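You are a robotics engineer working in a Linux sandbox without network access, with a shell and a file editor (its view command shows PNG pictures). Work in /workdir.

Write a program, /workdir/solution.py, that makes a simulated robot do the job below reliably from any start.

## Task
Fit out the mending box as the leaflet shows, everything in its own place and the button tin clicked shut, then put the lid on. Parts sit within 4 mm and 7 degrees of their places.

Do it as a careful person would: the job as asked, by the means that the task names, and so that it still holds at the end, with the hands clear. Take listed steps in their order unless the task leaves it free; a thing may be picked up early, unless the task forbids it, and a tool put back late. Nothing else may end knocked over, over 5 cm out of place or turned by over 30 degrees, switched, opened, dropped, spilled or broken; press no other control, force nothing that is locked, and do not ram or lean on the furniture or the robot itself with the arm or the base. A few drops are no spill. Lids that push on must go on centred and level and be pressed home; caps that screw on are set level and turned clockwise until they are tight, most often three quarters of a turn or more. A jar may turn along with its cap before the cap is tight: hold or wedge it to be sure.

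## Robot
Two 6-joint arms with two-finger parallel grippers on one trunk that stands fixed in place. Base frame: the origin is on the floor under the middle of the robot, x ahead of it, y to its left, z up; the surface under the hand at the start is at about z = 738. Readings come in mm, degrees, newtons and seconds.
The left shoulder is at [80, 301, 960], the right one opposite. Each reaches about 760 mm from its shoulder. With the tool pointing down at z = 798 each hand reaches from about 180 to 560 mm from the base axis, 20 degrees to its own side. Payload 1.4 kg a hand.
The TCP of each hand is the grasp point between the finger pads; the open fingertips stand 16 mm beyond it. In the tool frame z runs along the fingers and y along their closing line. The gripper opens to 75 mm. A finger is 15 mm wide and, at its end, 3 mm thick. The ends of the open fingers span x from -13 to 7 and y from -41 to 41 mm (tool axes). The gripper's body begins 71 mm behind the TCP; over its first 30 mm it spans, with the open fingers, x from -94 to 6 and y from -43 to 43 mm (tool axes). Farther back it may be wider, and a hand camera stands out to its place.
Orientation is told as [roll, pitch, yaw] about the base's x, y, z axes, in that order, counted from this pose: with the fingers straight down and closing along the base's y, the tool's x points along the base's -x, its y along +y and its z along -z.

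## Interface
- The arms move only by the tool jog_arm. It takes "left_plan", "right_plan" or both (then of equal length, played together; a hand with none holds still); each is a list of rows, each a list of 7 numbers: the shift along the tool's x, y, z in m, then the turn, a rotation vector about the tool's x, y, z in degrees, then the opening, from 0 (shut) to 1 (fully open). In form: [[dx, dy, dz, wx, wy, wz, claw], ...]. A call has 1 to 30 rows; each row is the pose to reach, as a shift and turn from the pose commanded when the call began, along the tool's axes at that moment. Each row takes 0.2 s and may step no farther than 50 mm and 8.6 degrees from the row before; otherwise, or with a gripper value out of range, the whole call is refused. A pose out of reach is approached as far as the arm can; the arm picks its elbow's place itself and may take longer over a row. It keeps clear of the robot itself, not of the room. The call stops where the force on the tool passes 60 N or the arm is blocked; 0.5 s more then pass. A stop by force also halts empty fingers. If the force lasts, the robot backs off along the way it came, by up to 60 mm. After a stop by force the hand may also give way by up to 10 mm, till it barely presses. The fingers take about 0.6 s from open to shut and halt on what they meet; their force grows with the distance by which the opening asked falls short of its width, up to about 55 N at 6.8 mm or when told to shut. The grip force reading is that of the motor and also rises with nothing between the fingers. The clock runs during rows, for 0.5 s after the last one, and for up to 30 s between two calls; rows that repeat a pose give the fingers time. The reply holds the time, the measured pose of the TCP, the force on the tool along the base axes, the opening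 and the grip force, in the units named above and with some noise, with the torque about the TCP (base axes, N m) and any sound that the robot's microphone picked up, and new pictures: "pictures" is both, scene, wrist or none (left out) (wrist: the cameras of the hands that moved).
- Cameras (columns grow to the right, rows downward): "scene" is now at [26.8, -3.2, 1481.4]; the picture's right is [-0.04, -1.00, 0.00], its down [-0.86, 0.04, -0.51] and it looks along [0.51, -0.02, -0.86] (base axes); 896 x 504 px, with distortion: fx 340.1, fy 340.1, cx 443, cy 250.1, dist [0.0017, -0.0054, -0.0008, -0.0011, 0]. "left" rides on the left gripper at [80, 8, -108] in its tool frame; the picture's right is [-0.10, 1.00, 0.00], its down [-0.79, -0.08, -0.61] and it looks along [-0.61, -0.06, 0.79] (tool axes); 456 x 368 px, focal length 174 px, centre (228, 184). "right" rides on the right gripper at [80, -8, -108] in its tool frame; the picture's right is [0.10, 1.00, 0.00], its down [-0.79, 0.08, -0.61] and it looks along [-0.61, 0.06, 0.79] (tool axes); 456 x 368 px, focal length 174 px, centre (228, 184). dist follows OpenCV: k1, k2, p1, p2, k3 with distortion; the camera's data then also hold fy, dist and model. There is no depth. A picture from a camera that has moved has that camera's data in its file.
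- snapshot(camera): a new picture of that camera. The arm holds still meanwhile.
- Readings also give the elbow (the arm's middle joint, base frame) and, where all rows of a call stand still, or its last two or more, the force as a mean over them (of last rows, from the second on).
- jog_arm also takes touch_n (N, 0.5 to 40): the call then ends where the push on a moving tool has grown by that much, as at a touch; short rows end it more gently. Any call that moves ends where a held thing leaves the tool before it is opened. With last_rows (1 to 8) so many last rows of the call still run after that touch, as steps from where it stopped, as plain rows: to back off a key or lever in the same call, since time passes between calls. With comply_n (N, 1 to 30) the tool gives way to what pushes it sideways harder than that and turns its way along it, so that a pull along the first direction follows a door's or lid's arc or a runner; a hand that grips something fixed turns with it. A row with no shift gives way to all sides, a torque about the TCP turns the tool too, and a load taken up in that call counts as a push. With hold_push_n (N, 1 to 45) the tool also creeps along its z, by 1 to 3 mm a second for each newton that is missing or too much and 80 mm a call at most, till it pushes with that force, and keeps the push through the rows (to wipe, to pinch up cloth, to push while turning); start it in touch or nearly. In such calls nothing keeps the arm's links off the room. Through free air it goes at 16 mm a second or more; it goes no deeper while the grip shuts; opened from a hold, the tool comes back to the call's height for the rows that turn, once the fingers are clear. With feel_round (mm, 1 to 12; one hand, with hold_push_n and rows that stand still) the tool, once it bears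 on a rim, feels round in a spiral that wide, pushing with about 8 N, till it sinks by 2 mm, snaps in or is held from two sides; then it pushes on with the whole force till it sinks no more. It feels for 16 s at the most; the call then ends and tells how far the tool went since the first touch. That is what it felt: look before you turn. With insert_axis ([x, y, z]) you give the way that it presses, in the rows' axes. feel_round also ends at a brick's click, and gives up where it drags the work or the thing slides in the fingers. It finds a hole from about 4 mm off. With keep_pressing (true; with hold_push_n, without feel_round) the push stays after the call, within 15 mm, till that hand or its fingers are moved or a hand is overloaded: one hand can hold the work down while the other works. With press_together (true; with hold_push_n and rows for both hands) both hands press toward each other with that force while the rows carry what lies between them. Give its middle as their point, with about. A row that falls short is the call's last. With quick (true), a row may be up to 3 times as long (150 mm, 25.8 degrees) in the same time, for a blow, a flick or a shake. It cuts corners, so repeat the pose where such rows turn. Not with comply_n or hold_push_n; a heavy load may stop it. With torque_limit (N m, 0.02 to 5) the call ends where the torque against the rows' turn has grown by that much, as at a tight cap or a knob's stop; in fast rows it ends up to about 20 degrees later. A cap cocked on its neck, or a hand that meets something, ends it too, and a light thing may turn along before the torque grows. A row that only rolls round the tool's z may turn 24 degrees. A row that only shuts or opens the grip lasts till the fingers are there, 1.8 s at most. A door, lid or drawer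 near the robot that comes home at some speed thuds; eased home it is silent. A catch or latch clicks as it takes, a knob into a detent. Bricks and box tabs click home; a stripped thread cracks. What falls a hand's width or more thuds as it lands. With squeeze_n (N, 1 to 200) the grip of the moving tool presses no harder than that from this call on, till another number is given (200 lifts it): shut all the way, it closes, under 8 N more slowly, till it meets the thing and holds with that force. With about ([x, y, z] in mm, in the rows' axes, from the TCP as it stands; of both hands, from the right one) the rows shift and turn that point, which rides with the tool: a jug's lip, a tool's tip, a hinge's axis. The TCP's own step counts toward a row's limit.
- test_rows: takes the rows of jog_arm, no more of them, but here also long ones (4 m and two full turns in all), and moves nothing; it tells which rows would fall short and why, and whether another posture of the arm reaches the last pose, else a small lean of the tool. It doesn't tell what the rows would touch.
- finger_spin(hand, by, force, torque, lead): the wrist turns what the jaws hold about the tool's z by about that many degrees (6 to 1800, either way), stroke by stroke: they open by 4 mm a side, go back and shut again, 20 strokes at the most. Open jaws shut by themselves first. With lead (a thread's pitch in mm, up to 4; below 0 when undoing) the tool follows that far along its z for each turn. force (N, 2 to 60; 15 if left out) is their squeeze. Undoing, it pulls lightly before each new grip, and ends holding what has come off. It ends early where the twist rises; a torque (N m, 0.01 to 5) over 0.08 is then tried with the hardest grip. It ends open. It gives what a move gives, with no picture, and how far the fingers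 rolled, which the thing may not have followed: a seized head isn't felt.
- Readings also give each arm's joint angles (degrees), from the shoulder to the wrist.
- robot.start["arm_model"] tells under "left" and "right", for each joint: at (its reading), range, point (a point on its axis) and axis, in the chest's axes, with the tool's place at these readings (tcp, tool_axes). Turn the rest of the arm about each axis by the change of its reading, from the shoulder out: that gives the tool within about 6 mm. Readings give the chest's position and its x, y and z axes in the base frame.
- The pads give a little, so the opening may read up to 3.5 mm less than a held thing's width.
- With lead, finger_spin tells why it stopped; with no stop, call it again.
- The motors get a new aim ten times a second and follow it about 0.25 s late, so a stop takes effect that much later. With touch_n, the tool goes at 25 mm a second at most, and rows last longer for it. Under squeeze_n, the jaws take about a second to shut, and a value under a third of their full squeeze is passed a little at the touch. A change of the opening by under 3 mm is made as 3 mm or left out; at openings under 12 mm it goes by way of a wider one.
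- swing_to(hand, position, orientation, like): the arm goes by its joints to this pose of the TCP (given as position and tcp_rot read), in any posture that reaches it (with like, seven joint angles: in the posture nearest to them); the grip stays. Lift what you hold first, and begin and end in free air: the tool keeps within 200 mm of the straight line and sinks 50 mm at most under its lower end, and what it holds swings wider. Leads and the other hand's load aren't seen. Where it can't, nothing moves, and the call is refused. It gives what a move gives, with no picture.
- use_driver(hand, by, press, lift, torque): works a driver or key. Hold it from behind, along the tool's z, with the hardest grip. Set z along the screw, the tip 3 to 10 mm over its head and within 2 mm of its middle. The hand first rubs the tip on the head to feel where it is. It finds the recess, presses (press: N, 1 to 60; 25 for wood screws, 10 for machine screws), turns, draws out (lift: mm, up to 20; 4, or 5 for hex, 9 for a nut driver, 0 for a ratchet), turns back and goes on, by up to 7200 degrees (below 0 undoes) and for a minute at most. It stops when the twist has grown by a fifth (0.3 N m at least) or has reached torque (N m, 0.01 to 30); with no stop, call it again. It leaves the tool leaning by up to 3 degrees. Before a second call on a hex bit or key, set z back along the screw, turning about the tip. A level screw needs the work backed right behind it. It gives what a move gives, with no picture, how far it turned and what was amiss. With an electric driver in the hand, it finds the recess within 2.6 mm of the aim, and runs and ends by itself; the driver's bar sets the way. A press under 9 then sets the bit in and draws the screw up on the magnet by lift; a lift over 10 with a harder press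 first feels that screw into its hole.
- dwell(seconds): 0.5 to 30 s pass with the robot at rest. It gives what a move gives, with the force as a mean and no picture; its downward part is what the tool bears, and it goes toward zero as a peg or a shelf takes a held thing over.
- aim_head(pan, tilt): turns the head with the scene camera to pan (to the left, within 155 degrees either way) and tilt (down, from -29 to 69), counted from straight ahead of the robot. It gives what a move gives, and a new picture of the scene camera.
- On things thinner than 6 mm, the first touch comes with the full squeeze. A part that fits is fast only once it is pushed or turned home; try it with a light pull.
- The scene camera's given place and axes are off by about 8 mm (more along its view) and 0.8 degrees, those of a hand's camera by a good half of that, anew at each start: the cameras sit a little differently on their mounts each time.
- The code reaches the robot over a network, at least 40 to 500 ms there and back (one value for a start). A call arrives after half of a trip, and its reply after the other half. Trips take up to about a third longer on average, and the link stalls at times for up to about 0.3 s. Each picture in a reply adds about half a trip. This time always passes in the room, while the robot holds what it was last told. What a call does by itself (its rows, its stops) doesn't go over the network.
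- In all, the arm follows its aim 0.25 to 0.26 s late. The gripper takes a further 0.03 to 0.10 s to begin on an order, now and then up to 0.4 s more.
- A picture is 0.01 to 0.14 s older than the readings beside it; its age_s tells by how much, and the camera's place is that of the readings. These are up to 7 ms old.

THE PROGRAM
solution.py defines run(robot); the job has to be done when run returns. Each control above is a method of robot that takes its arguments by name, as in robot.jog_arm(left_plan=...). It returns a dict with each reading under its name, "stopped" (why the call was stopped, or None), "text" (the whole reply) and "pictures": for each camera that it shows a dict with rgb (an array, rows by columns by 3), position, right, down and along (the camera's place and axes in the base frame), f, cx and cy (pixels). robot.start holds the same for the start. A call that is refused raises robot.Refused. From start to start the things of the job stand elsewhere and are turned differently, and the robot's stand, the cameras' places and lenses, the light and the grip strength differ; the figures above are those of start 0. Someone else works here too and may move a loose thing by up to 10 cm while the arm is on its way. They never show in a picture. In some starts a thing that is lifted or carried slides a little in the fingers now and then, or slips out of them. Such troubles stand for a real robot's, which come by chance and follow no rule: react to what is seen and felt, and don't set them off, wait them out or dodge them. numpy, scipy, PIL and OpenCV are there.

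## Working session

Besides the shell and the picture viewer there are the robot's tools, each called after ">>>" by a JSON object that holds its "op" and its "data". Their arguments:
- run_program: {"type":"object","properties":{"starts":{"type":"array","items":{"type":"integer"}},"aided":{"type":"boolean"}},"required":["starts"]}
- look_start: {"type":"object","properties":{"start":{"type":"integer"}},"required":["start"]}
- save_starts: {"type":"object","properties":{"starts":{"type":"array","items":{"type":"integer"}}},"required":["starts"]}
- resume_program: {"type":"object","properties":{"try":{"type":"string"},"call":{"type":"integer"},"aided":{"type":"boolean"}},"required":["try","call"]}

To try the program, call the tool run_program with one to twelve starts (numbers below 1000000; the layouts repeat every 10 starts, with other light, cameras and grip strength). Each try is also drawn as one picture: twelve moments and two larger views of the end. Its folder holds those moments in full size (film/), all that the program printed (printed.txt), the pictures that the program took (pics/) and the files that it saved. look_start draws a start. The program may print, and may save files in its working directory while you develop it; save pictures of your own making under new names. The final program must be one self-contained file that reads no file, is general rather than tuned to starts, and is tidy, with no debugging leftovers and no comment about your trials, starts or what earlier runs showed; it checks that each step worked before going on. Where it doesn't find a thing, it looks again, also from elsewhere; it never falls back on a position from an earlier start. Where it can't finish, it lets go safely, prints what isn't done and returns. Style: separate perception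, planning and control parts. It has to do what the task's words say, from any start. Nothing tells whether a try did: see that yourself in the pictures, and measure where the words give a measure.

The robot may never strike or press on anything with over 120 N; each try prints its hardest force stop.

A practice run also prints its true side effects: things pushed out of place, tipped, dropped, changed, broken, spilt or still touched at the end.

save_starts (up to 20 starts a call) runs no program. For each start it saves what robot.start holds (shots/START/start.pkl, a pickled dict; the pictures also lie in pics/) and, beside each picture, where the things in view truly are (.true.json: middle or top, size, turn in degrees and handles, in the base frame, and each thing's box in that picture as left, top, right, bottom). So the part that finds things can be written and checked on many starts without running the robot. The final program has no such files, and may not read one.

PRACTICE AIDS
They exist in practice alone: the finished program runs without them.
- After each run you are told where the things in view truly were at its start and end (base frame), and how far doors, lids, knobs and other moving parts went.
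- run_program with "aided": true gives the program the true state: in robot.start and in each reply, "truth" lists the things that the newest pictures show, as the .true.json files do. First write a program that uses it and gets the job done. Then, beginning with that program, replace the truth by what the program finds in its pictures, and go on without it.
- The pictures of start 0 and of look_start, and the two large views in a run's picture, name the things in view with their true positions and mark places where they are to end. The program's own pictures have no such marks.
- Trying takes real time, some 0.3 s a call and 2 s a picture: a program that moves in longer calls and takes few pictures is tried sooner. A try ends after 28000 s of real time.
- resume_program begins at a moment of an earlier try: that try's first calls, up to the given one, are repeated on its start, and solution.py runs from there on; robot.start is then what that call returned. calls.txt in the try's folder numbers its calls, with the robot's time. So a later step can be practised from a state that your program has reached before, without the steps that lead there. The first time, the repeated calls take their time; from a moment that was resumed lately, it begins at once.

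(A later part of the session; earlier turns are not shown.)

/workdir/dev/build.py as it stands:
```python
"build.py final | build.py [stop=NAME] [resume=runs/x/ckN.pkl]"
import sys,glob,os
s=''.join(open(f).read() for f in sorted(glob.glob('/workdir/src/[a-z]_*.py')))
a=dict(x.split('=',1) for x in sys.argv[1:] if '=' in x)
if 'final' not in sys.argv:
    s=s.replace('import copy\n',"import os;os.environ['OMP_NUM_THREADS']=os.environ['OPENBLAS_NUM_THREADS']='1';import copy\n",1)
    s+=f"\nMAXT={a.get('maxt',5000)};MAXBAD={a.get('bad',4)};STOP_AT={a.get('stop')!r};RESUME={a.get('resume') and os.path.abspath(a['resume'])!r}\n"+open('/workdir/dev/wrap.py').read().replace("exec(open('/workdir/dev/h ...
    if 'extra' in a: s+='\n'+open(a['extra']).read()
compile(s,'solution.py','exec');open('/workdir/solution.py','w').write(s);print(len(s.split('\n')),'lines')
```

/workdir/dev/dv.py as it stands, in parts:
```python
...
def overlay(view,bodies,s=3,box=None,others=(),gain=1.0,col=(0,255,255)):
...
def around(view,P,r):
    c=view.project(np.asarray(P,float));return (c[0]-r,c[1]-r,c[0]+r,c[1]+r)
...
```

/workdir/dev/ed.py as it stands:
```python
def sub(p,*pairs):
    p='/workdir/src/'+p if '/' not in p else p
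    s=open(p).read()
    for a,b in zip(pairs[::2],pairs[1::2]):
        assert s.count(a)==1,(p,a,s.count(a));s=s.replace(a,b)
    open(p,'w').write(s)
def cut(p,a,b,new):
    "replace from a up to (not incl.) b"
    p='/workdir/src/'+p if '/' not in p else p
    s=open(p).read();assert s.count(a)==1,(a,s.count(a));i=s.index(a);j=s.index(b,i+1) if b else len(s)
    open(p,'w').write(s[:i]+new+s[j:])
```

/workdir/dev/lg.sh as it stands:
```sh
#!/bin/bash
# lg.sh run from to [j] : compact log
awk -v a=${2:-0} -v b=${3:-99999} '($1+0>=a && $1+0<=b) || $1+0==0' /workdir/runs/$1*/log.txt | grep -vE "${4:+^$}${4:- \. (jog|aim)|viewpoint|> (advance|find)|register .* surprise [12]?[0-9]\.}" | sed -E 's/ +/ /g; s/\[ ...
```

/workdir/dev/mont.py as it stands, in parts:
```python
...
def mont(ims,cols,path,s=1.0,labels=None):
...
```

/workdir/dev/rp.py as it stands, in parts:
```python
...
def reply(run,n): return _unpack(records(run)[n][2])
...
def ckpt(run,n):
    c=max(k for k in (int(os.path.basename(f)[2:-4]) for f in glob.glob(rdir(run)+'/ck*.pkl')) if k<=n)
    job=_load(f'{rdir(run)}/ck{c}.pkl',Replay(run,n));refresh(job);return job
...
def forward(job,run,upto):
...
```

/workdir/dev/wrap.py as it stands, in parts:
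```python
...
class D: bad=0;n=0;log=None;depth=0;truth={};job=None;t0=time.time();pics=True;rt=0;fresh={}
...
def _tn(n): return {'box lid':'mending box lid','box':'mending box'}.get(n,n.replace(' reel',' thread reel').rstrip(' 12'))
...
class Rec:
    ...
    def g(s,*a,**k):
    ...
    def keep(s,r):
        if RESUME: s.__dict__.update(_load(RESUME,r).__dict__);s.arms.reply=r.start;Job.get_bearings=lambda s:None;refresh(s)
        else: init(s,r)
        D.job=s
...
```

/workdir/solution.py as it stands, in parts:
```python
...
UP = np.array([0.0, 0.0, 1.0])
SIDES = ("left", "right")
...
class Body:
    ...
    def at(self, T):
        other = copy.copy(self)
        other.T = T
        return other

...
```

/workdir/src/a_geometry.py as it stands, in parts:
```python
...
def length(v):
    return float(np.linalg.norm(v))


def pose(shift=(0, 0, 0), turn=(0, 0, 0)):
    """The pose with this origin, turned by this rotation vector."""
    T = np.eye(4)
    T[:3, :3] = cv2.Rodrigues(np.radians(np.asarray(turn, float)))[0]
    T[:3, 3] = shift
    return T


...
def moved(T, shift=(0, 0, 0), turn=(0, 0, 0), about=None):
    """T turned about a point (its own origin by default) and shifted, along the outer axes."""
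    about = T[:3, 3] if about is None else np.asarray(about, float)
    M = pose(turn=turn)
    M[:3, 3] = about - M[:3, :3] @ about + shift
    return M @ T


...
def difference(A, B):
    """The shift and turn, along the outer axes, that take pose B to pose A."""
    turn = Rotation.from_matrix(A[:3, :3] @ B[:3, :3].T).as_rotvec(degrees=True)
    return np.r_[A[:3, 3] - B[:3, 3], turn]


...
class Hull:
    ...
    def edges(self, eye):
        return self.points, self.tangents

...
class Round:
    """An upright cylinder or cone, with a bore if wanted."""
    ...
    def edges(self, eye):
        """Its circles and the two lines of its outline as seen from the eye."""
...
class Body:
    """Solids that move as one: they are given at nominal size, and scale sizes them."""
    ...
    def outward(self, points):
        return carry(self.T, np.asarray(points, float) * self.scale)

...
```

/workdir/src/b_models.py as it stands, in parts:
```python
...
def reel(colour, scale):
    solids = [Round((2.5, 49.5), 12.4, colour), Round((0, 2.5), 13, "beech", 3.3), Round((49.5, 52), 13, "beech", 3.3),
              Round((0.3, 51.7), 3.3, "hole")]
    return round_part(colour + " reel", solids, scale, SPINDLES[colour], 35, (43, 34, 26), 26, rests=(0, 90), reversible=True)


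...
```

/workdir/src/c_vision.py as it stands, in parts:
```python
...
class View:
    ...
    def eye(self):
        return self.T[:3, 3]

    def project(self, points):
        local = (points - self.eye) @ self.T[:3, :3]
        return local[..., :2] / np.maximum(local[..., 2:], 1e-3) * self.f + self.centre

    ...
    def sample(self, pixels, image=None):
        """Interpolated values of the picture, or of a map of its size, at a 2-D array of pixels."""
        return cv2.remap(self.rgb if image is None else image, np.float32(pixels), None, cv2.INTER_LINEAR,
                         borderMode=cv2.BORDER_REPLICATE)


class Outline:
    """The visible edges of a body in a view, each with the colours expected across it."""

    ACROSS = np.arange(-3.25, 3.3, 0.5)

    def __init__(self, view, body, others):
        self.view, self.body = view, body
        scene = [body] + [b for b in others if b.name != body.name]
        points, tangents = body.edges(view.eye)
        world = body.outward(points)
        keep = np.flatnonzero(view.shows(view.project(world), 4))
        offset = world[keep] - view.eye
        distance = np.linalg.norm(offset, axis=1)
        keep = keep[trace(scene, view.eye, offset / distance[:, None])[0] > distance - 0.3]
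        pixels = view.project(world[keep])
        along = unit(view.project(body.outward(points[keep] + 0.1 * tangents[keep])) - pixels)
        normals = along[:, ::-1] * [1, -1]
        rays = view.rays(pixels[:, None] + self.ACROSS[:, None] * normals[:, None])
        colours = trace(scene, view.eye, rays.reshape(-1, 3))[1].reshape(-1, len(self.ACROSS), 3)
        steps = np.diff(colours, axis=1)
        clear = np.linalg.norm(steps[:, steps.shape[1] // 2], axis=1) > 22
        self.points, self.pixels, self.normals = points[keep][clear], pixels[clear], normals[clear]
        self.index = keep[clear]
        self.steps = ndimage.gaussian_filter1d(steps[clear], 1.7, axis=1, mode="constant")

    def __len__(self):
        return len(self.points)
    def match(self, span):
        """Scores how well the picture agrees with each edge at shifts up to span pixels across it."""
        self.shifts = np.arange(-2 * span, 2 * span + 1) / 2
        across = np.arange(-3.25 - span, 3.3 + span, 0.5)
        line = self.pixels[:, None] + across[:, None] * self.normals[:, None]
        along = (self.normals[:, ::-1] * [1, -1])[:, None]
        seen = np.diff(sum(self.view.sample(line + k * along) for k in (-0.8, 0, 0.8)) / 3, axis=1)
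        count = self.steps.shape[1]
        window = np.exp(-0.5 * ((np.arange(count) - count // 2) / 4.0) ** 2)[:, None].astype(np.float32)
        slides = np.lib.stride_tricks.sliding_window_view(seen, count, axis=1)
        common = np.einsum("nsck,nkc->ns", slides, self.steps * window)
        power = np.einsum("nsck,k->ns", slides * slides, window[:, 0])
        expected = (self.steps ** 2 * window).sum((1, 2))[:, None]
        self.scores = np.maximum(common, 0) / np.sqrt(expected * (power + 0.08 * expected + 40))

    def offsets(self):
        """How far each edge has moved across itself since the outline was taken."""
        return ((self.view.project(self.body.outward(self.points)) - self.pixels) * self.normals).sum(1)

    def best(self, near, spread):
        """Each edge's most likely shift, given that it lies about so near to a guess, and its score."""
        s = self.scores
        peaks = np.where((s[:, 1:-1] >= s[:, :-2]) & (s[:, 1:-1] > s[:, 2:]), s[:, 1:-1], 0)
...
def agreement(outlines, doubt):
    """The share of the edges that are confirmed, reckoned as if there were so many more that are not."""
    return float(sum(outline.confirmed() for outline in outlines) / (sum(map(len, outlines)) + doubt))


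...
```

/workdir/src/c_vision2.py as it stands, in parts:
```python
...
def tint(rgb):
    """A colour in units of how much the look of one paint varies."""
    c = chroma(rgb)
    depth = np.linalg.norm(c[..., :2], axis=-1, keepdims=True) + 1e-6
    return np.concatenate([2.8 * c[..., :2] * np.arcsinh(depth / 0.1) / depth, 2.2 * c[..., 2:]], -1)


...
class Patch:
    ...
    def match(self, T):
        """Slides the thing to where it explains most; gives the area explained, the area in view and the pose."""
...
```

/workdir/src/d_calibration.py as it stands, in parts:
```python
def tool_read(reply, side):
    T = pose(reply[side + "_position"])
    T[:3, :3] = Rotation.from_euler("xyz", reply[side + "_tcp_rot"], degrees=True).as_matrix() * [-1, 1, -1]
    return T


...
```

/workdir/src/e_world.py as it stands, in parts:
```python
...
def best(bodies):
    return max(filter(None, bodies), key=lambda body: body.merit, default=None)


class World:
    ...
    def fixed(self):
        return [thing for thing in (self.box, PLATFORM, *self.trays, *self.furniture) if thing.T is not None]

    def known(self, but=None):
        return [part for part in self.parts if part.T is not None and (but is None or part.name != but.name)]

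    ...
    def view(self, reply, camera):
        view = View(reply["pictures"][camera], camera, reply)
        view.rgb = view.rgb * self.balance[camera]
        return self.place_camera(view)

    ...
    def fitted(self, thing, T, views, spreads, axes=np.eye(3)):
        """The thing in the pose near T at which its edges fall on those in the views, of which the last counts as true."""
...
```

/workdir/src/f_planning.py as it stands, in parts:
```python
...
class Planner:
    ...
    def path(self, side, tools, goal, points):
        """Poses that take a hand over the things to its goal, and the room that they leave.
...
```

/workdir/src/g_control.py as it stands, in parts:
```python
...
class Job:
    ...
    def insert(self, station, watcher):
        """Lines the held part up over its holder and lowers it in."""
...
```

```bash
cd /workdir && cat > dev/fit4.py <<'E'
"shape refit: events = [(body, views, others)], shape(params, body)->solids"
import scipy.sparse as sps
def refit(events,shape,P,spans=(4,3,3,2,2,2),sig=1.5,fixed=()):
    keys=[k for k in P if k not in fixed];n=len(keys);events=[(b.at(b.T),[copy.copy(v) for v in V],O) for b,V,O in events]
    sizes=[6+3*(len(V)-1) for b,V,O in events];ends=n+np.cumsum(sizes);N=ends[-1];cur=np.zeros(N)
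    pri=np.concatenate([[sig]*n]+[[4,4,4,5,5,5]+[.3]*(s-6) for s in sizes])**-2.
    def made(b,q=None):
        p=dict(P)
        if q: p[q]+=1e-5
        return Body(b.name,shape(type('P',(),p),b),b.T,b.scale)
    for span in spans:
        Os=[];Js=[]
        for (b0,V,O),e,s in zip(events,ends,sizes):
            b=made(b0);c=b.centre;B=[made(b0,q) for q in keys]
            for vi,v in enumerate(V):
                o=Outline(v,b,O+v.hands)
                if len(o)<10: continue
                o.match(span);J=np.zeros((len(o),N))
                for k,bb in enumerate(B):
                    Q=bb.edges(v.eye)[0]
                    if len(Q)>o.index.max(): d=((v.project(bb.outward(Q[o.index]))-o.pixels)*o.normals).sum(1)/1e-5;J[:,k]=np.where(abs(d)<30,d,0)
                T=b.T
                for k,d in enumerate(np.eye(6)*1e-4): b.T=moved(T,d[:3],d[3:],c);J[:,e-s+k]=o.offsets()/1e-4;b.T=T
                if vi<len(V)-1: J[:,e-s+6+3*vi:e-s+9+3*vi]=-J[:,e-s:e-s+3]
                Os.append(o);Js.append(sps.csr_matrix(J))
        J=sps.vstack(Js).tocsr();st=np.zeros(N)
        for sp in np.geomspace(span*.8,.45,8):
            W=[];Y=[]
            for o,j in zip(Os,Js):
                now=j@st;y,sc=o.best(now,sp);Y.append(y);W.append(np.clip((sc-.3)/.5,0,1)**2/(1+((y-now)/sp/1.5)**2)**2/sp**2)
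            W=np.concatenate(W);Y=np.concatenate(Y);p2=pri.copy()
            if span==spans[0]: p2[:n]=1e4
            st=np.linalg.solve((J.T@sps.diags(W)@J).toarray()+np.diag(p2),J.T@(W*Y)-pri*cur)
        cur+=st
        for k,d in zip(keys,st): P[k]=round(float(P[k]+d),2)
        for (b,V,O),e,s in zip(events,ends,sizes):
            d=st[e-s:e];b.T=moved(b.T,d[:3],d[3:6],b.centre)
            for v,x in zip(V,d[6:].reshape(-1,3)): v.T=moved(v.T,x)
        print(span,len(Y),'inl',np.mean((abs(Y-J@st)<.7)&(W>1)).round(3),P,flush=True)
    return [(made(b),V,O) for b,V,O in events]
def show(events,path='/workdir/v/m.png',cols=6,n=250,gain=1.4,most=18):
    ims=[]
    for b,V,O in events:
        for v in V:
            r=1.25*b.reach*v.f/((b.centre-v.eye)@v.T[:3,2]);ims.append(overlay(v,[b],n/2/r,around(v,b.centre,r),O+v.hands,gain))
    mont(ims[::max(1,-(-len(ims)//most))],cols,path)
E
cat > /tmp/a.py <<'E'
exec(open('/workdir/dev/rp.py').read());exec(open('/workdir/dev/fit4.py').read())
D.log=open('/dev/null','w')
job=ckpt('010',169);w=job.world
V=forward(job,'010',256)
ev=[]
for name,ns in (('green reel',(176,178,181,184,192,194,196,216)),('red reel',(221,223,226,232,234,240,249,256))):
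  for n in ns:
    p=[p for p in w.parts if p.name==name][0]
    t=[t for t in reply('010',n)['truth'] if t['name']==_tn(name)][0]
    ev.append((p.at(pose(np.array(t['centre'])+[1.9,.6,-1.6]-UP*26.3)),V[n],w.fixed()+w.known(p)))
def shape(g,b):
    return [Round((g.c,g.h-g.c),g.t,b.paint),Round((0,g.f),g.r,'beech',g.b),Round((g.h-g.f,g.h),g.r,'beech',g.b),Round((.3,g.h-.3),g.b,'hole'),Round((g.f,g.c),(g.r,g.t),'beech'),Round((g.h-g.c,g.h-g.f),(g.t,g.r),'beech')]
def shape2(g,b):
    return [Round((g.f,g.h-g.f),g.t,b.paint),Round((0,g.f),g.r,'beech',g.b),Round((g.h-g.f,g.h),g.r,'beech',g.b),Round((.3,g.h-.3),g.b,'hole')]
def shape3(g,b):
    return [Round((g.f,g.h-g.f),g.t,b.paint),Round((0,g.f),(g.r,g.r2),'beech',g.b),Round((g.h-g.f,g.h),(g.r2,g.r),'beech',g.b),Round((.3,g.h-.3),g.b,'hole')]
refit(ev,shape2,dict(f=4,t=11.8,r=13,b=4.2,h=52),fixed=['h'])
out=refit(ev,shape3,dict(f=4.5,t=11.8,r=13,r2=12.4,b=4.2,h=52),fixed=['h'])
for (b,_,_),(a,_,_) in zip(out,ev): print(difference(b.T,a.T),b.centre-a.centre)
show(out)
E
python /tmp/a.py
python - <<'E'
import pickle,numpy as np
for s in range(10):
    L=pickle.load(open(f'/workdir/runs/004_start{s}/log.pkl','rb'))
    print(s,[np.std([o[c+'_contact_force'] for o in L],0).round(1) for c in('left','right')])
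E
```

```text
4 2069 inl 0.374 {'f': 4.0, 't': 11.81, 'r': 13.0, 'b': 4.2, 'h': 52}
3 2123 inl 0.38 {'f': 4.14, 't': 12.14, 'r': 13.1, 'b': 4.23, 'h': 52}
3 2092 inl 0.402 {'f': 4.22, 't': 12.21, 'r': 13.04, 'b': 4.23, 'h': 52}
2 2076 inl 0.397 {'f': 4.28, 't': 12.25, 'r': 12.97, 'b': 4.36, 'h': 52}
2 2083 inl 0.391 {'f': 4.3, 't': 12.26, 'r': 12.92, 'b': 4.39, 'h': 52}
2 2085 inl 0.394 {'f': 4.31, 't': 12.26, 'r': 12.9, 'b': 4.38, 'h': 52}
4 1973 inl 0.382 {'f': 4.5, 't': 11.81, 'r': 13.0, 'r2': 12.4, 'b': 4.2, 'h': 52}
3 2034 inl 0.407 {'f': 4.49, 't': 12.23, 'r': 13.06, 'r2': 12.69, 'b': 4.28, 'h': 52}
3 2005 inl 0.408 {'f': 4.46, 't': 12.28, 'r': 13.04, 'r2': 12.75, 'b': 4.28, 'h': 52}
2 2035 inl 0.404 {'f': 4.44, 't': 12.28, 'r': 13.01, 'r2': 12.74, 'b': 4.39, 'h': 52}
2 2051 inl 0.41 {'f': 4.43, 't': 12.28, 'r': 13.0, 'r2': 12.75, 'b': 4.4, 'h': 52}
2 2051 inl 0.408 {'f': 4.43, 't': 12.28, 'r': 13.0, 'r2': 12.75, 'b': 4.4, 'h': 52}
[0.5 0.8 0.9 0.4 0.4 0. ] [0.7 0.6 0.9]
[ 0.3  1.1  2.5 -0.7 -0.8 -0. ] [-0.1  1.4  2.5]
[0.1 2.  1.1 0.4 0.8 0. ] [0.4 1.8 1.1]
[ 0.5 -4.   1.1 -6.6  0.1 -0.1] [ 0.5 -1.   1. ]
[ 0.4 -0.3  0.7 -0.9 -0.3  0. ] [0.3 0.1 0.7]
[-0.5 -0.3 -0.  -1.   0.7  0. ] [-0.1  0.2 -0. ]
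[-0.5 -0.5 -1.9  3.9 -0.5 -0. ] [-0.7 -2.3 -1.9]
[ 0.8 -0.9  0.3 -0.9 -0.  -0. ] [ 0.8 -0.5  0.3]
[ 0.4 -0.5  2.   0.3 -0.7 -0. ] [ 0.1 -0.7  2. ]
[ 0.6  1.3  1.7 -0.1 -0.2  0. ] [0.5 1.3 1.7]
[ 0.1  1.6  2.6 -0.  -0.2 -0. ] [-0.   1.6  2.6]
[ 0.7 -0.3  0.1 -1.1  0.1  0. ] [0.7 0.2 0.1]
[ 0.2  0.2  0.   0.1 -0.4  0. ] [0.1 0.1 0. ]
[ 1.2 -0.1  0.6  0.6 -1.3  0. ] [ 0.6 -0.4  0.5]
[ 0.8  0.   0.   2.1 -1.1 -0. ] [ 0.3 -0.9  0. ]
[ 1.8  2.1  0.6  2.7 -2.2  0. ] [0.8 0.9 0.6]
0 [array([1.7, 0.9, 0.6]), array([1.6, 1.2, 0.5])]
1 [array([1.5, 0.9, 0.5]), array([1.6, 1.1, 0.6])]
2 [array([1.5, 1. , 0.4]), array([1.5, 1. , 0.5])]
3 [array([1.1, 0.9, 0.6]), array([1.1, 0.8, 0.6])]
4 [array([0.9, 0.7, 0.6]), array([1. , 1.4, 0.6])]
5 [array([1.3, 1.2, 0.5]), array([0.9, 0.7, 0.6])]
6 [array([1.2, 0.8, 0.4]), array([1.2, 0.9, 0.6])]
7 [array([1.4, 0.9, 0.5]), array([1.4, 1. , 0.6])]
8 [array([1.2, 0.8, 0.6]), array([0.9, 0.9, 0.6])]
9 [array([1.5, 0.9, 0.5]), array([1.5, 1.2, 0.5])]
```

View /workdir/v/m.png

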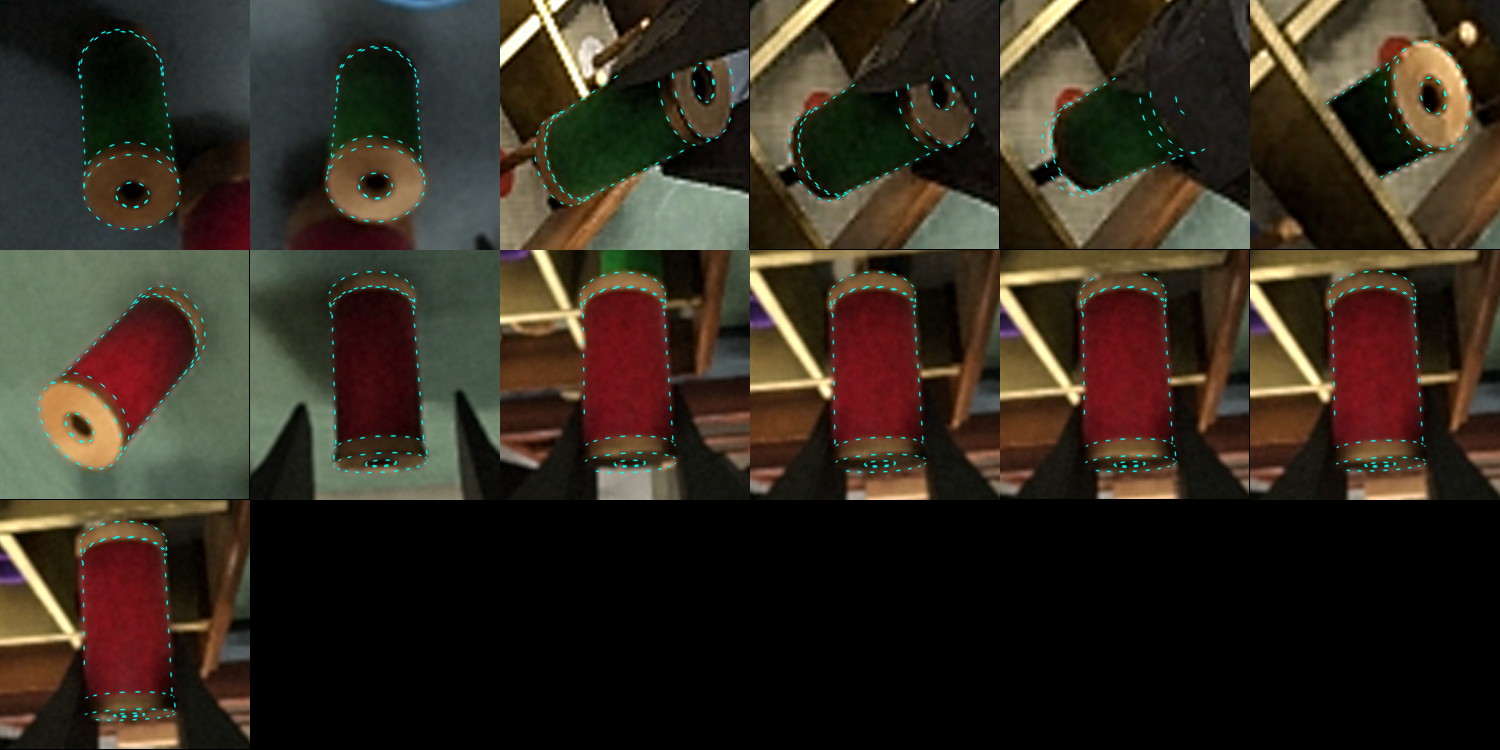

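```bash
cd /workdir && python - <<'E'
import sys;sys.path.insert(0,'dev')
from ed import *
sub('b_models.py','''[Round((2.5, 49.5), 12.4, colour), Round((0, 2.5), 13, "beech", 3.3), Round((49.5, 52), 13, "beech", 3.3),
              Round((0.3, 51.7), 3.3, "hole")]''','''[Round((4.3, 47.7), 12.2, colour), Round((0, 4.3), 12.9, "beech", 4.4), Round((47.7, 52), 12.9, "beech", 4.4),
              Round((0.3, 51.7), 4.4, "hole")]''')
sub('c_vision.py','''        steps = np.diff(colours, axis=1)''','''        steps = np.diff(contrast(colours), axis=1)''',
'''seen = np.diff(sum(self.view.sample(line + k * along) for k in (-0.8, 0, 0.8)) / 3, axis=1)''','''seen = np.diff(contrast(sum(self.view.sample(line + k * along) for k in (-0.8, 0, 0.8)) / 3), axis=1)''',
'''class Outline:''','''def contrast(rgb):
    return rgb


class Outline:''')
E
cat > /tmp/a.py <<'E'
exec(open('/workdir/dev/rp.py').read());exec(open('/workdir/dev/fit4.py').read())
D.log=open('/dev/null','w')
job=ckpt('010',123);w=job.world
V=forward(job,'010',256)
ev=[]
for name,ns in (('black reel',(144,146,148,155,157,159)),('green reel',(192,194,196,204,216)),('red reel',(232,234,240,249,256))):
  for n in ns:
    p=[p for p in w.parts if p.name==name][0]
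    t=[t for t in reply('010',n)['truth'] if t['name']==_tn(name)][0]
    ev.append((p,pose(np.array(t['centre'])+[2.1,.5,-1.4]-UP*26.3),V[n]))
def mk(g,lum,off=12):
    M=np.float32(np.eye(3)-(1-lum)/3)
    if g==0: return lambda c:(np.log(c+off)*(90+off))@M*1.3
    return lambda c:(((c+off)/(90+off))**g/g*(90+off))@M*(1.3 if lum<1 else 1)
for g,lum in ((1,1),(1,.4),(.5,1),(.5,.4),(0,.6),(0,.3),(.5,.2)):
    contrast=mk(g,lum);rng=np.random.default_rng(1);E=[];A=[];O=[]
    for p,T,v in ev:
        for k in range(5):
            T0=moved(T,rng.normal(0,2.5,3),rng.normal(0,3,3),p.at(T).centre)
            b=w.fitted(p,T0,v,(3,3,3,5,5,5));E.append(length(b.centre-p.at(T).centre));A.append(b.agreement)
            b=w.fitted(p,T0,v[-1:],(3,3,3,5,5,5));O.append(length(b.centre-p.at(T).centre))
    R=[]
    for p,T,vs in ev[::2]:
        for v in vs: o=Outline(v,w.box,w.known()+w.trays+v.hands);o.match(2);R.append((agreement([o],30),len(o)))
    E=np.array(E);A=np.array(A);print(g,lum,'two',np.percentile(E,[50,75,90]).round(2).tolist(),'own',np.percentile(O,[50,75,90]).round(2).tolist(),'agr good %.2f bad %.2f'%(A[E<1.5].mean(),A[E>2.5].mean()),'box',np.mean(R,0).round(2).tolist())
E
python /tmp/a.py
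```

```text
1 1 two [1.14, 2.42, 2.91] own [2.45, 3.71, 7.26] agr good 0.45 bad 0.43 box [0.53, 539.19]
1 0.4 two [1.13, 2.25, 2.86] own [2.54, 3.64, 7.01] agr good 0.46 bad 0.44 box [0.54, 533.38]
0.5 1 two [1.39, 3.07, 3.56] own [2.58, 4.46, 6.75] agr good 0.46 bad 0.50 box [0.53, 539.44]
0.5 0.4 two [1.21, 2.81, 3.53] own [2.86, 4.57, 6.42] agr good 0.48 bad 0.50 box [0.53, 533.62]
0 0.6 two [1.68, 3.48, 4.06] own [2.62, 5.19, 6.18] agr good 0.46 bad 0.53 box [0.52, 539.44]
0 0.3 two [1.7, 3.39, 4.3] own [3.31, 5.22, 5.73] agr good 0.46 bad 0.52 box [0.48, 538.94]
0.5 0.2 two [1.32, 1.94, 3.32] own [3.06, 4.36, 4.96] agr good 0.49 bad 0.45 box [0.47, 527.69]
```

```bash
cd /workdir && python - <<'E'
s=open('/tmp/a.py').read().split('def mk(')[0]
open('/tmp/base.py','w').write(s)
E
cat >> dev/fit4.py <<'E'
def marks(v,b,O,n=300,gain=1.5):
    "edges: green confirmed, red not"
    r=1.25*b.reach*v.f/((b.centre-v.eye)@v.T[:3,2]);bx=around(v,b.centre,r);s=n/2/r;im=overlay(v,[],s,bx,gain=gain)
    o=Outline(v,b,O+v.hands)
    if len(o):
        o.match(2);now=o.offsets();sh,sc=o.best(now,.7)
        for p,k in zip(o.pixels,(sc>.5)&(abs(sh)<.9)): cv2.circle(im,tuple(np.int32(((p-bx[:2])*s+(s-1)/2)*16).tolist()),24,(0,255,255) if k else (255,0,255),-1,cv2.LINE_AA,4)
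    return im
E
cat > /tmp/a.py <<'E'
exec(open('/tmp/base.py').read())
rng=np.random.default_rng(1);ims=[]
for i,(p,T,v) in enumerate(ev):
    c=p.at(T).centre;b0=w.fitted(p,T,v,(3,3,3,5,5,5))
    B=[w.fitted(p,moved(T,rng.normal(0,2.5,3),rng.normal(0,3,3),c),v,(3,3,3,5,5,5)) for k in range(5)]
    print(i,p.name[:3],b0.centre-c,round(b0.agreement,2),'|',' '.join(f'{length(b.centre-c):.1f}:{b.agreement:.2f}' for b in B))
    if i in(1,4,7,8,9,12): ims+=[marks(u,b0,w.fixed()+w.known(p),360) for u in v]
mont(ims,4,'v/m.png')
E
python /tmp/a.py
```

```text
0 bla [ 0.3 -0.8  1.6] 0.51 | 1.7:0.50 1.7:0.52 1.9:0.51 1.7:0.54 3.8:0.33
1 bla [ 1.4  0.1 -0.4] 0.56 | 2.9:0.54 1.0:0.57 1.1:0.53 2.1:0.57 0.9:0.58
2 bla [ 2.5 -0.2 -0.5] 0.59 | 2.4:0.54 2.3:0.58 2.6:0.55 3.6:0.60 2.6:0.55
3 bla [ 1.3 -0.1 -0.8] 0.54 | 2.4:0.50 1.7:0.48 0.6:0.55 2.5:0.49 1.3:0.49
4 bla [ 0.3 -0.9  0.8] 0.53 | 6.5:0.21 2.8:0.52 1.1:0.53 2.8:0.53 2.8:0.53
5 bla [ 2.   0.1 -0.5] 0.53 | 2.0:0.55 1.7:0.39 2.8:0.52 1.3:0.54 1.9:0.53
6 gre [0.3 0.2 0.6] 0.53 | 0.7:0.53 0.6:0.52 2.4:0.28 0.7:0.52 0.6:0.52
7 gre [-0.3  0.3 -0.1] 0.5 | 0.5:0.48 0.5:0.49 0.5:0.49 0.5:0.49 0.5:0.48
8 gre [ 0.3 -0.   0.8] 0.45 | 1.9:0.40 0.8:0.43 0.9:0.45 0.8:0.44 3.0:0.40
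9 gre [-0.3 -1.5 -2.4] 0.44 | 3.0:0.42 2.9:0.43 2.8:0.42 2.8:0.45 2.8:0.42
10 gre [ 0.5 -0.4  0.1] 0.71 | 0.6:0.71 0.6:0.73 0.6:0.71 0.6:0.70 0.6:0.71
11 red [0.4 0.4 0. ] 0.41 | 0.7:0.39 5.6:0.22 0.5:0.41 0.8:0.43 0.7:0.38
12 red [-0.2  0.2 -0.1] 0.36 | 0.4:0.32 0.3:0.32 1.0:0.30 0.5:0.32 0.5:0.33
13 red [ 0.4 -0.3  0.4] 0.35 | 0.7:0.37 0.6:0.36 4.6:0.29 4.5:0.28 0.6:0.36
14 red [-0.  -0.6 -0.1] 0.28 | 0.9:0.26 0.4:0.27 0.7:0.26 0.8:0.27 0.5:0.28
15 red [0.4 0.9 0.3] 0.33 | 1.1:0.31 1.6:0.29 1.1:0.30 1.2:0.30 1.2:0.31
```

View /workdir/v/m.png

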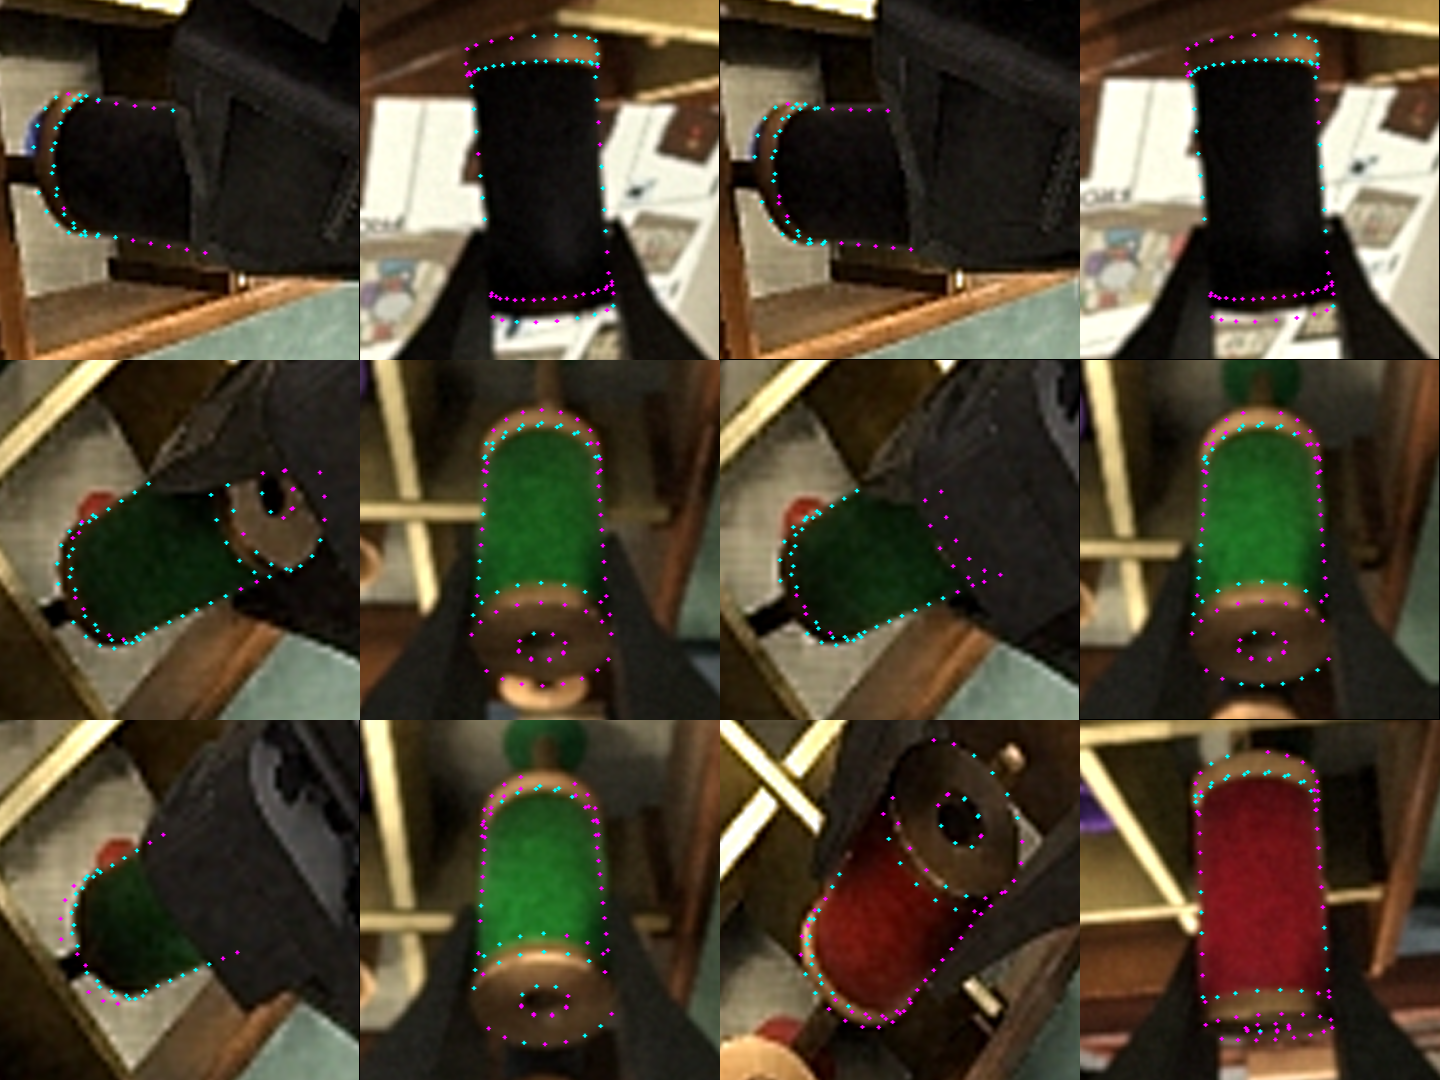

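```bash
cd /workdir && cat > /tmp/a.py <<'E'
exec(open('/tmp/base.py').read())
ims=[]
for n in (146,196,216,234):
    v=[v for v in V[n] if v.camera=='right'][0];v=copy.copy(v);v.rgb=255*(v.rgb/255)**.6
    ims.append(overlay(v,[v.hands[0],v.hands[4]],1.7,None,v.hands))
mont(ims,2,'v/m.png')
E
python /tmp/a.py
```

```text
(no output)
```

View /workdir/v/m.png

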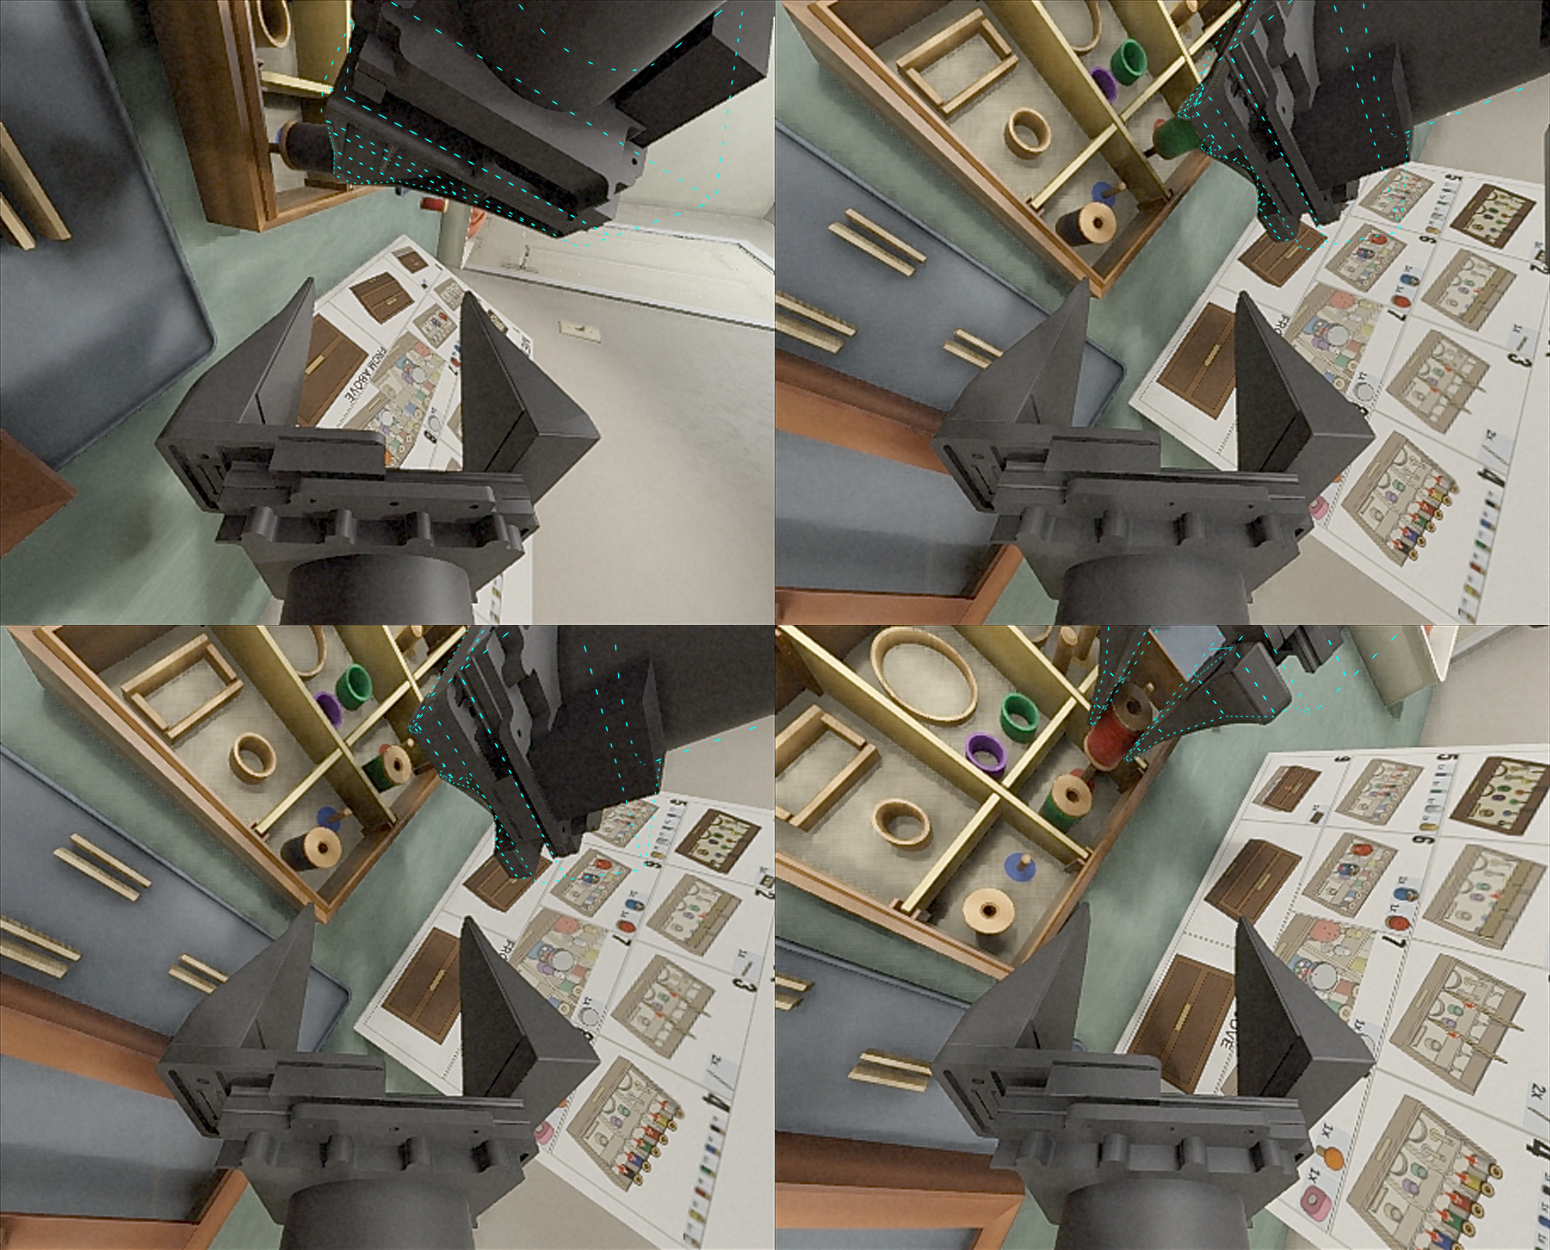

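```bash
cd /workdir && python - <<'E'
import sys;sys.path.insert(0,'dev')
from ed import *
sub('c_vision.py','''np.diff(contrast(colours), axis=1)''','''np.diff(colours, axis=1)''',
'''def contrast(rgb):
    return rgb


''','''KK=[0,1,1,1,1]
''',
'''        self.index = keep[clear]
''','''        self.index = keep[clear]
        self.flanks = tint(colours[clear][:, [3, -4]])
        self.plain = np.linalg.norm(steps[clear][:, [3, 4, 5, 7, 8, 9]], axis=-1).sum(1) < 20
''',
'''        seen = np.diff(contrast(sum(self.view.sample(line + k * along) for k in (-0.8, 0, 0.8)) / 3), axis=1)
''','''        colours = sum(self.view.sample(line + k * along) for k in (-0.8, 0, 0.8)) / 3
        seen = np.diff(colours, axis=1)
''',
'''(power + 0.08 * expected + 40))
''','''(power + 0.08 * expected + 40))
        if KK[0]:
            peak = np.exp(-0.5 * ((np.arange(count) - count // 2) / 1.7) ** 2).astype(np.float32)
            sharp = np.linalg.norm(slides @ (peak * window[:, 0]), axis=-1) / np.sqrt((peak ** 2 @ window) * (power + KK[4]))
            tints = tint(colours)
            gaps = np.stack([tints[:, k:k + len(self.shifts)] for k in (3, count - 3)], 2) - self.flanks[:, None]
            like = np.exp(-0.5 * ((gaps * [KK[1], KK[1], KK[2]]) ** 2).sum((2, 3)))
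            self.scores = np.maximum(self.scores * KK[3], KK[0] * sharp * like * self.plain[:, None])
''')
E
cat > /tmp/a.py <<'E'
exec(open('/tmp/base.py').read())
for KK in ([0],[1,.5,.25,1,40],[1,.35,.2,1,40],[1,.7,.2,1,40],[1,.5,.12,1,40],[1,.5,.25,1,15],[1,.5,.25,.8,40]):
    rng=np.random.default_rng(1);E=[];A=[];O=[]
    for p,T,v in ev[6:]:
        for k in range(8):
            T0=moved(T,rng.normal(0,3,3),rng.normal(0,4,3),p.at(T).centre)
            b=w.fitted(p,T0,v,(3,3,3,5,5,5));E.append(length(b.centre-p.at(T).centre));A.append(b.agreement)
            b=w.fitted(p,T0,v[-1:],(3,3,3,5,5,5));O.append(length(b.centre-p.at(T).centre))
    F=[w.fitted(p,moved(T,s),v,(3,3,3,5,5,5)).agreement for p,T,v in ev for s in((30,0,-10),(0,-30,-20))]
    R=[]
    for p,T,vs in ev[::2]:
        for v in vs: o=Outline(v,w.box,w.known()+w.trays+v.hands);o.match(2);R.append(agreement([o],30))
    E=np.array(E);A=np.array(A);print(KK,'two',np.percentile(E,[50,75,90]).round(2).tolist(),'own',np.percentile(O,[50,75,90]).round(2).tolist(),'agr good %.2f bad %.2f none %.2f %.2f'%(A[E<1.5].mean(),A[E>3.5].mean(),np.mean(F),np.max(F)),'box',np.mean(R,0).round(2).tolist())
E
python /tmp/a.py 2>&1 | grep -v -i warn
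```

```text
[0] two [0.84, 2.86, 3.86] own [2.01, 3.43, 4.87] agr good 0.44 bad 0.27 none 0.12 0.24 box 0.53
[1, 0.5, 0.25, 1, 40] two [0.74, 2.91, 3.66] own [1.98, 4.1, 5.41] agr good 0.50 bad 0.30 none 0.13 0.24 box 0.57
[1, 0.35, 0.2, 1, 40] two [0.7, 2.86, 3.65] own [2.47, 4.64, 5.74] agr good 0.54 bad 0.32 none 0.15 0.27 box 0.58
[1, 0.7, 0.2, 1, 40] two [0.72, 2.88, 3.79] own [2.11, 4.11, 5.84] agr good 0.50 bad 0.29 none 0.13 0.24 box 0.56
[1, 0.5, 0.12, 1, 40] two [0.65, 2.77, 4.06] own [2.39, 4.4, 5.69] agr good 0.54 bad 0.34 none 0.15 0.29 box 0.58
[1, 0.5, 0.25, 1, 15] two [0.74, 2.94, 3.83] own [2.08, 4.37, 5.48] agr good 0.51 bad 0.29 none 0.14 0.22 box 0.57
[1, 0.5, 0.25, 0.8, 40] two [0.74, 2.95, 4.22] own [2.34, 4.46, 5.45] agr good 0.42 bad 0.19 none 0.09 0.16 box 0.52
```

```bash
cd /workdir && cat > /tmp/a.py <<'E'
exec(open('/tmp/base.py').read())
KK=[1,.4,.15,1,40]
for i in (12,7):
    p,T,v=ev[i];b=w.fitted(p,T,v,(3,3,3,5,5,5));u=v[-1]
    o=Outline(u,b,w.fixed()+w.known(p)+u.hands);o.match(2);sh,sc=o.best(o.offsets(),.7)
    for k in np.flatnonzero((o.points[:,2]>6)&(o.points[:,2]<44))[::3]:
        s=u.sample((o.pixels[k]+np.outer([-1.75,1.75],o.normals[k]))[None])[0]
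        print(o.points[k,2].round(),o.plain[k],s.round().astype(int).tolist(),(tint(s)-o.flanks[k]).round(1).tolist(),sh[k].round(1),sc[k].round(2))
print(w.balance)
E
python /tmp/a.py 2>&1 | grep -v -i warn
```

```text
6.0 True [[52, 16, 15], [18, 13, 5]] [[-1.100000023841858, -0.6000000238418579, -0.20000000298023224], [0.20000000298023224, 0.30000001192092896, -2.9000000953674316]] 1.0 0.58
19.0 True [[66, 18, 18], [24, 16, 6]] [[-0.699999988079071, -0.6000000238418579, 0.10000000149011612], [0.6000000238418579, 0.6000000238418579, -2.5999999046325684]] 0.8 0.65
33.0 False [[72, 18, 19], [19, 4, 3]] [[-0.5, -0.6000000238418579, 0.20000000298023224], [3.0999999046325684, 2.0, 0.30000001192092896]] 0.2 0.84
6.0 True [[28, 11, 5], [51, 15, 13]] [[1.899999976158142, 0.6000000238418579, -2.700000047683716], [-1.0, -0.6000000238418579, -0.30000001192092896]] -1.4 0.56
19.0 True [[36, 20, 10], [73, 16, 18]] [[1.399999976158142, 0.5, -2.200000047683716], [-0.4000000059604645, -0.6000000238418579, 0.20000000298023224]] -1.1 0.76
33.0 True [[97, 72, 52], [85, 19, 20]] [[1.600000023841858, 2.299999952316284, 3.200000047683716], [-0.30000001192092896, -0.4000000059604645, 0.4000000059604645]] 0.2 0.75
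6.0 False [[33, 50, 24], [21, 19, 5]] [[2.0, 0.4000000059604645, 0.5], [-0.5, 0.8999999761581421, -2.700000047683716]] -1.6 0.38
19.0 True [[22, 44, 16], [44, 40, 20]] [[1.100000023841858, 0.6000000238418579, 0.10000000149011612], [-0.30000001192092896, 0.6000000238418579, -3.0]] -0.6 0.52
33.0 False [[10, 30, 8], [17, 18, 13]] [[0.6000000238418579, 0.30000001192092896, -0.6000000238418579], [-0.30000001192092896, 0.800000011920929, 0.4000000059604645]] -1.0 0.14
6.0 False [[36, 34, 16], [25, 49, 21]] [[-0.6000000238418579, 0.6000000238418579, -1.7999999523162842], [1.2000000476837158, 0.20000000298023224, 0.4000000059604645]] 1.1 0.34
19.0 True [[126, 111, 75], [27, 56, 20]] [[-0.10000000149011612, 0.20000000298023224, -1.100000023841858], [1.0, 0.699999988079071, 0.5]] 0.2 0.86
33.0 True [[13, 18, 9], [17, 49, 19]] [[-1.100000023841858, 1.5, 0.20000000298023224], [0.30000001192092896, 0.10000000149011612, 0.20000000298023224]] -0.2 0.72
{'scene': array([1., 1., 1.], dtype=float32), 'left': array([1., 1., 1.], dtype=float32), 'right': array([1., 1., 1.], dtype=float32)}
```

```bash
cd /workdir && cat > /tmp/a.py <<'E'
exec(open('/tmp/base.py').read())
KK=[1,.4,.15,1,40]
# residual shift of box edges against the log brightness ratio across them
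for cam in SIDES:
    X=[];Y=[]
    for n in V:
        for v in V[n]:
            if v.camera!=cam or not v.registered: continue
            o=Outline(v,w.box,w.known()+w.trays+v.hands);o.match(3);sh,sc=o.best(o.offsets(),1.5)
            c=v.sample(o.pixels[:,None]+(sh[:,None]+[-2,2])[...,None]*o.normals[:,None]).sum(-1)+6
            k=o.plain&(sc>.7)&(abs(sh)<2);X+=list(np.log(c[k,1]/c[k,0]));Y+=list(sh[k])
    X=np.array(X);Y=np.array(Y)*np.sign(X);X=abs(X)
    print(cam,[(a,int(((X>a)&(X<a+.4)).sum()),round(float(np.median(Y[(X>a)&(X<a+.4)])),2)) for a in (0,.4,.8,1.2,1.6,2.)])
p,T,v=ev[12];b=w.fitted(p,T,v,(3,3,3,5,5,5));u=v[-1]
for z in (12,20,28):
    c=u.project(b.outward([0,0,z]));print(z,c,(b.outward([0,0,z])-u.eye)@u.T[:3,:3],u.rgb[int(round(c[1])),int(c[0])-21:int(c[0])+23,0].round().astype(int))
E
python /tmp/a.py 2>&1 | grep -v -i warn
```

```text
left [(0, 613, 0.01), (0.4, 1209, 0.02), (0.8, 952, -0.05), (1.2, 570, -0.03), (1.6, 259, -0.05), (2.0, 79, -0.04)]
right [(0, 621, 0.04), (0.4, 1248, 0.06), (0.8, 1483, 0.04), (1.2, 1008, 0.13), (1.6, 468, 0.14), (2.0, 177, 0.01)]
12 [220.3 147.3] [ -5.8 -29.  139.6] [25 27 27 20 31 53 63 64 63 65 66 68 65 60 65 65 66 72 73 71 68 68 69 72 72 73 72 71 69 69 66 65 64 63 63 61 62 60 37 18 12 12 11 11]
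20 [220.7 156.7] [ -5.3 -21.2 137.5] [28 29 28 29 36 54 72 76 76 73 74 78 82 84 82 80 78 80 80 78 79 80 80 81 79 75 74 73 73 73 73 71 72 73 71 67 68 66 49 30 25 25 26 23]
28 [221.2 166.3] [ -4.9 -13.4 135.3] [183 188 190 184 160 114  81  81  84  81  80  82  83  84  84  83  83  82  83  87  86  83  83  79  77  76  77  76  76  78  76  74  75  78  71  67  72  69  48  23  16  16  16  16]
```

```bash
cd /workdir && dev/lg.sh 010 234 239 j | grep jog | cut -c1-150; cat > dev/ex6.py <<'E'
def run(robot):
    f=open('log.txt','w');side='left';T0=tool_read(robot.start,side)
    def go(tag,rows,**kw):
        o=robot.jog_arm(left_plan=[[*(T0[:3,:3].T@np.array(r)/1000),0,0,0,0] for r in rows],**kw)
        extra=[l for l in o['text'].split('\n') if not l.startswith(('t:','left_','right_','chest','head','left joints allow','right joints allow','pictures','truth')) and 'pics/' not in l]
        print(tag,o['t'],o['left_position'],o['left_contact_force'],o['stopped'],extra,[(t['centre'],t['tilt']) for t in o.get('truth') or [] if t['name'] in('red thread reel','mending box')],file=f,flush=True)
    ax=(-T0[2,:3]).tolist()
    go('look',[(0,0,0)],pictures='wrist')
    go('feel',[(0,0,0)]*3,hold_push_n=8,feel_round=5,insert_axis=ax,pictures='wrist')
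    go('push',[(0,0,0)]*10,hold_push_n=8,insert_axis=ax,pictures='wrist')
    go('hold',[(0,0,0)]*2)
    go('up',[(0,0,3)])
E
python dev/build.py extra=dev/ex6.py
```

```text
234  jog lr 1 {'pictures': 'wrist'} [488.2, -103.1, 890.4] F [-0.9, -0.5, 0.7] w 74.9 
235  jog l 1 [463.7, 18.5, 839.0] F [-2.3, 0.8, -0.6] w 24.8 
236  jog l 9 {'touch_n': 4} [464.0, 17.2, 833.7] F [-0.9, 1.1, 0.3] w 24.8 stopped in row 4 (left hand): touch
237  jog l 8 {'touch_n': 4} [464.0, 17.1, 834.2] F [-1.0, 0.4, -0.5] w 24.7 stopped in row 2 (left hand): touch
238  jog l 1 [463.8, 17.5, 836.3] F [-0.2, 0.2, -0.3] w 24.7 
239  jog l 1 [465.1, 18.4, 840.3] F [2.9, -1.3, -0.3] w 24.7 
2272 lines
```

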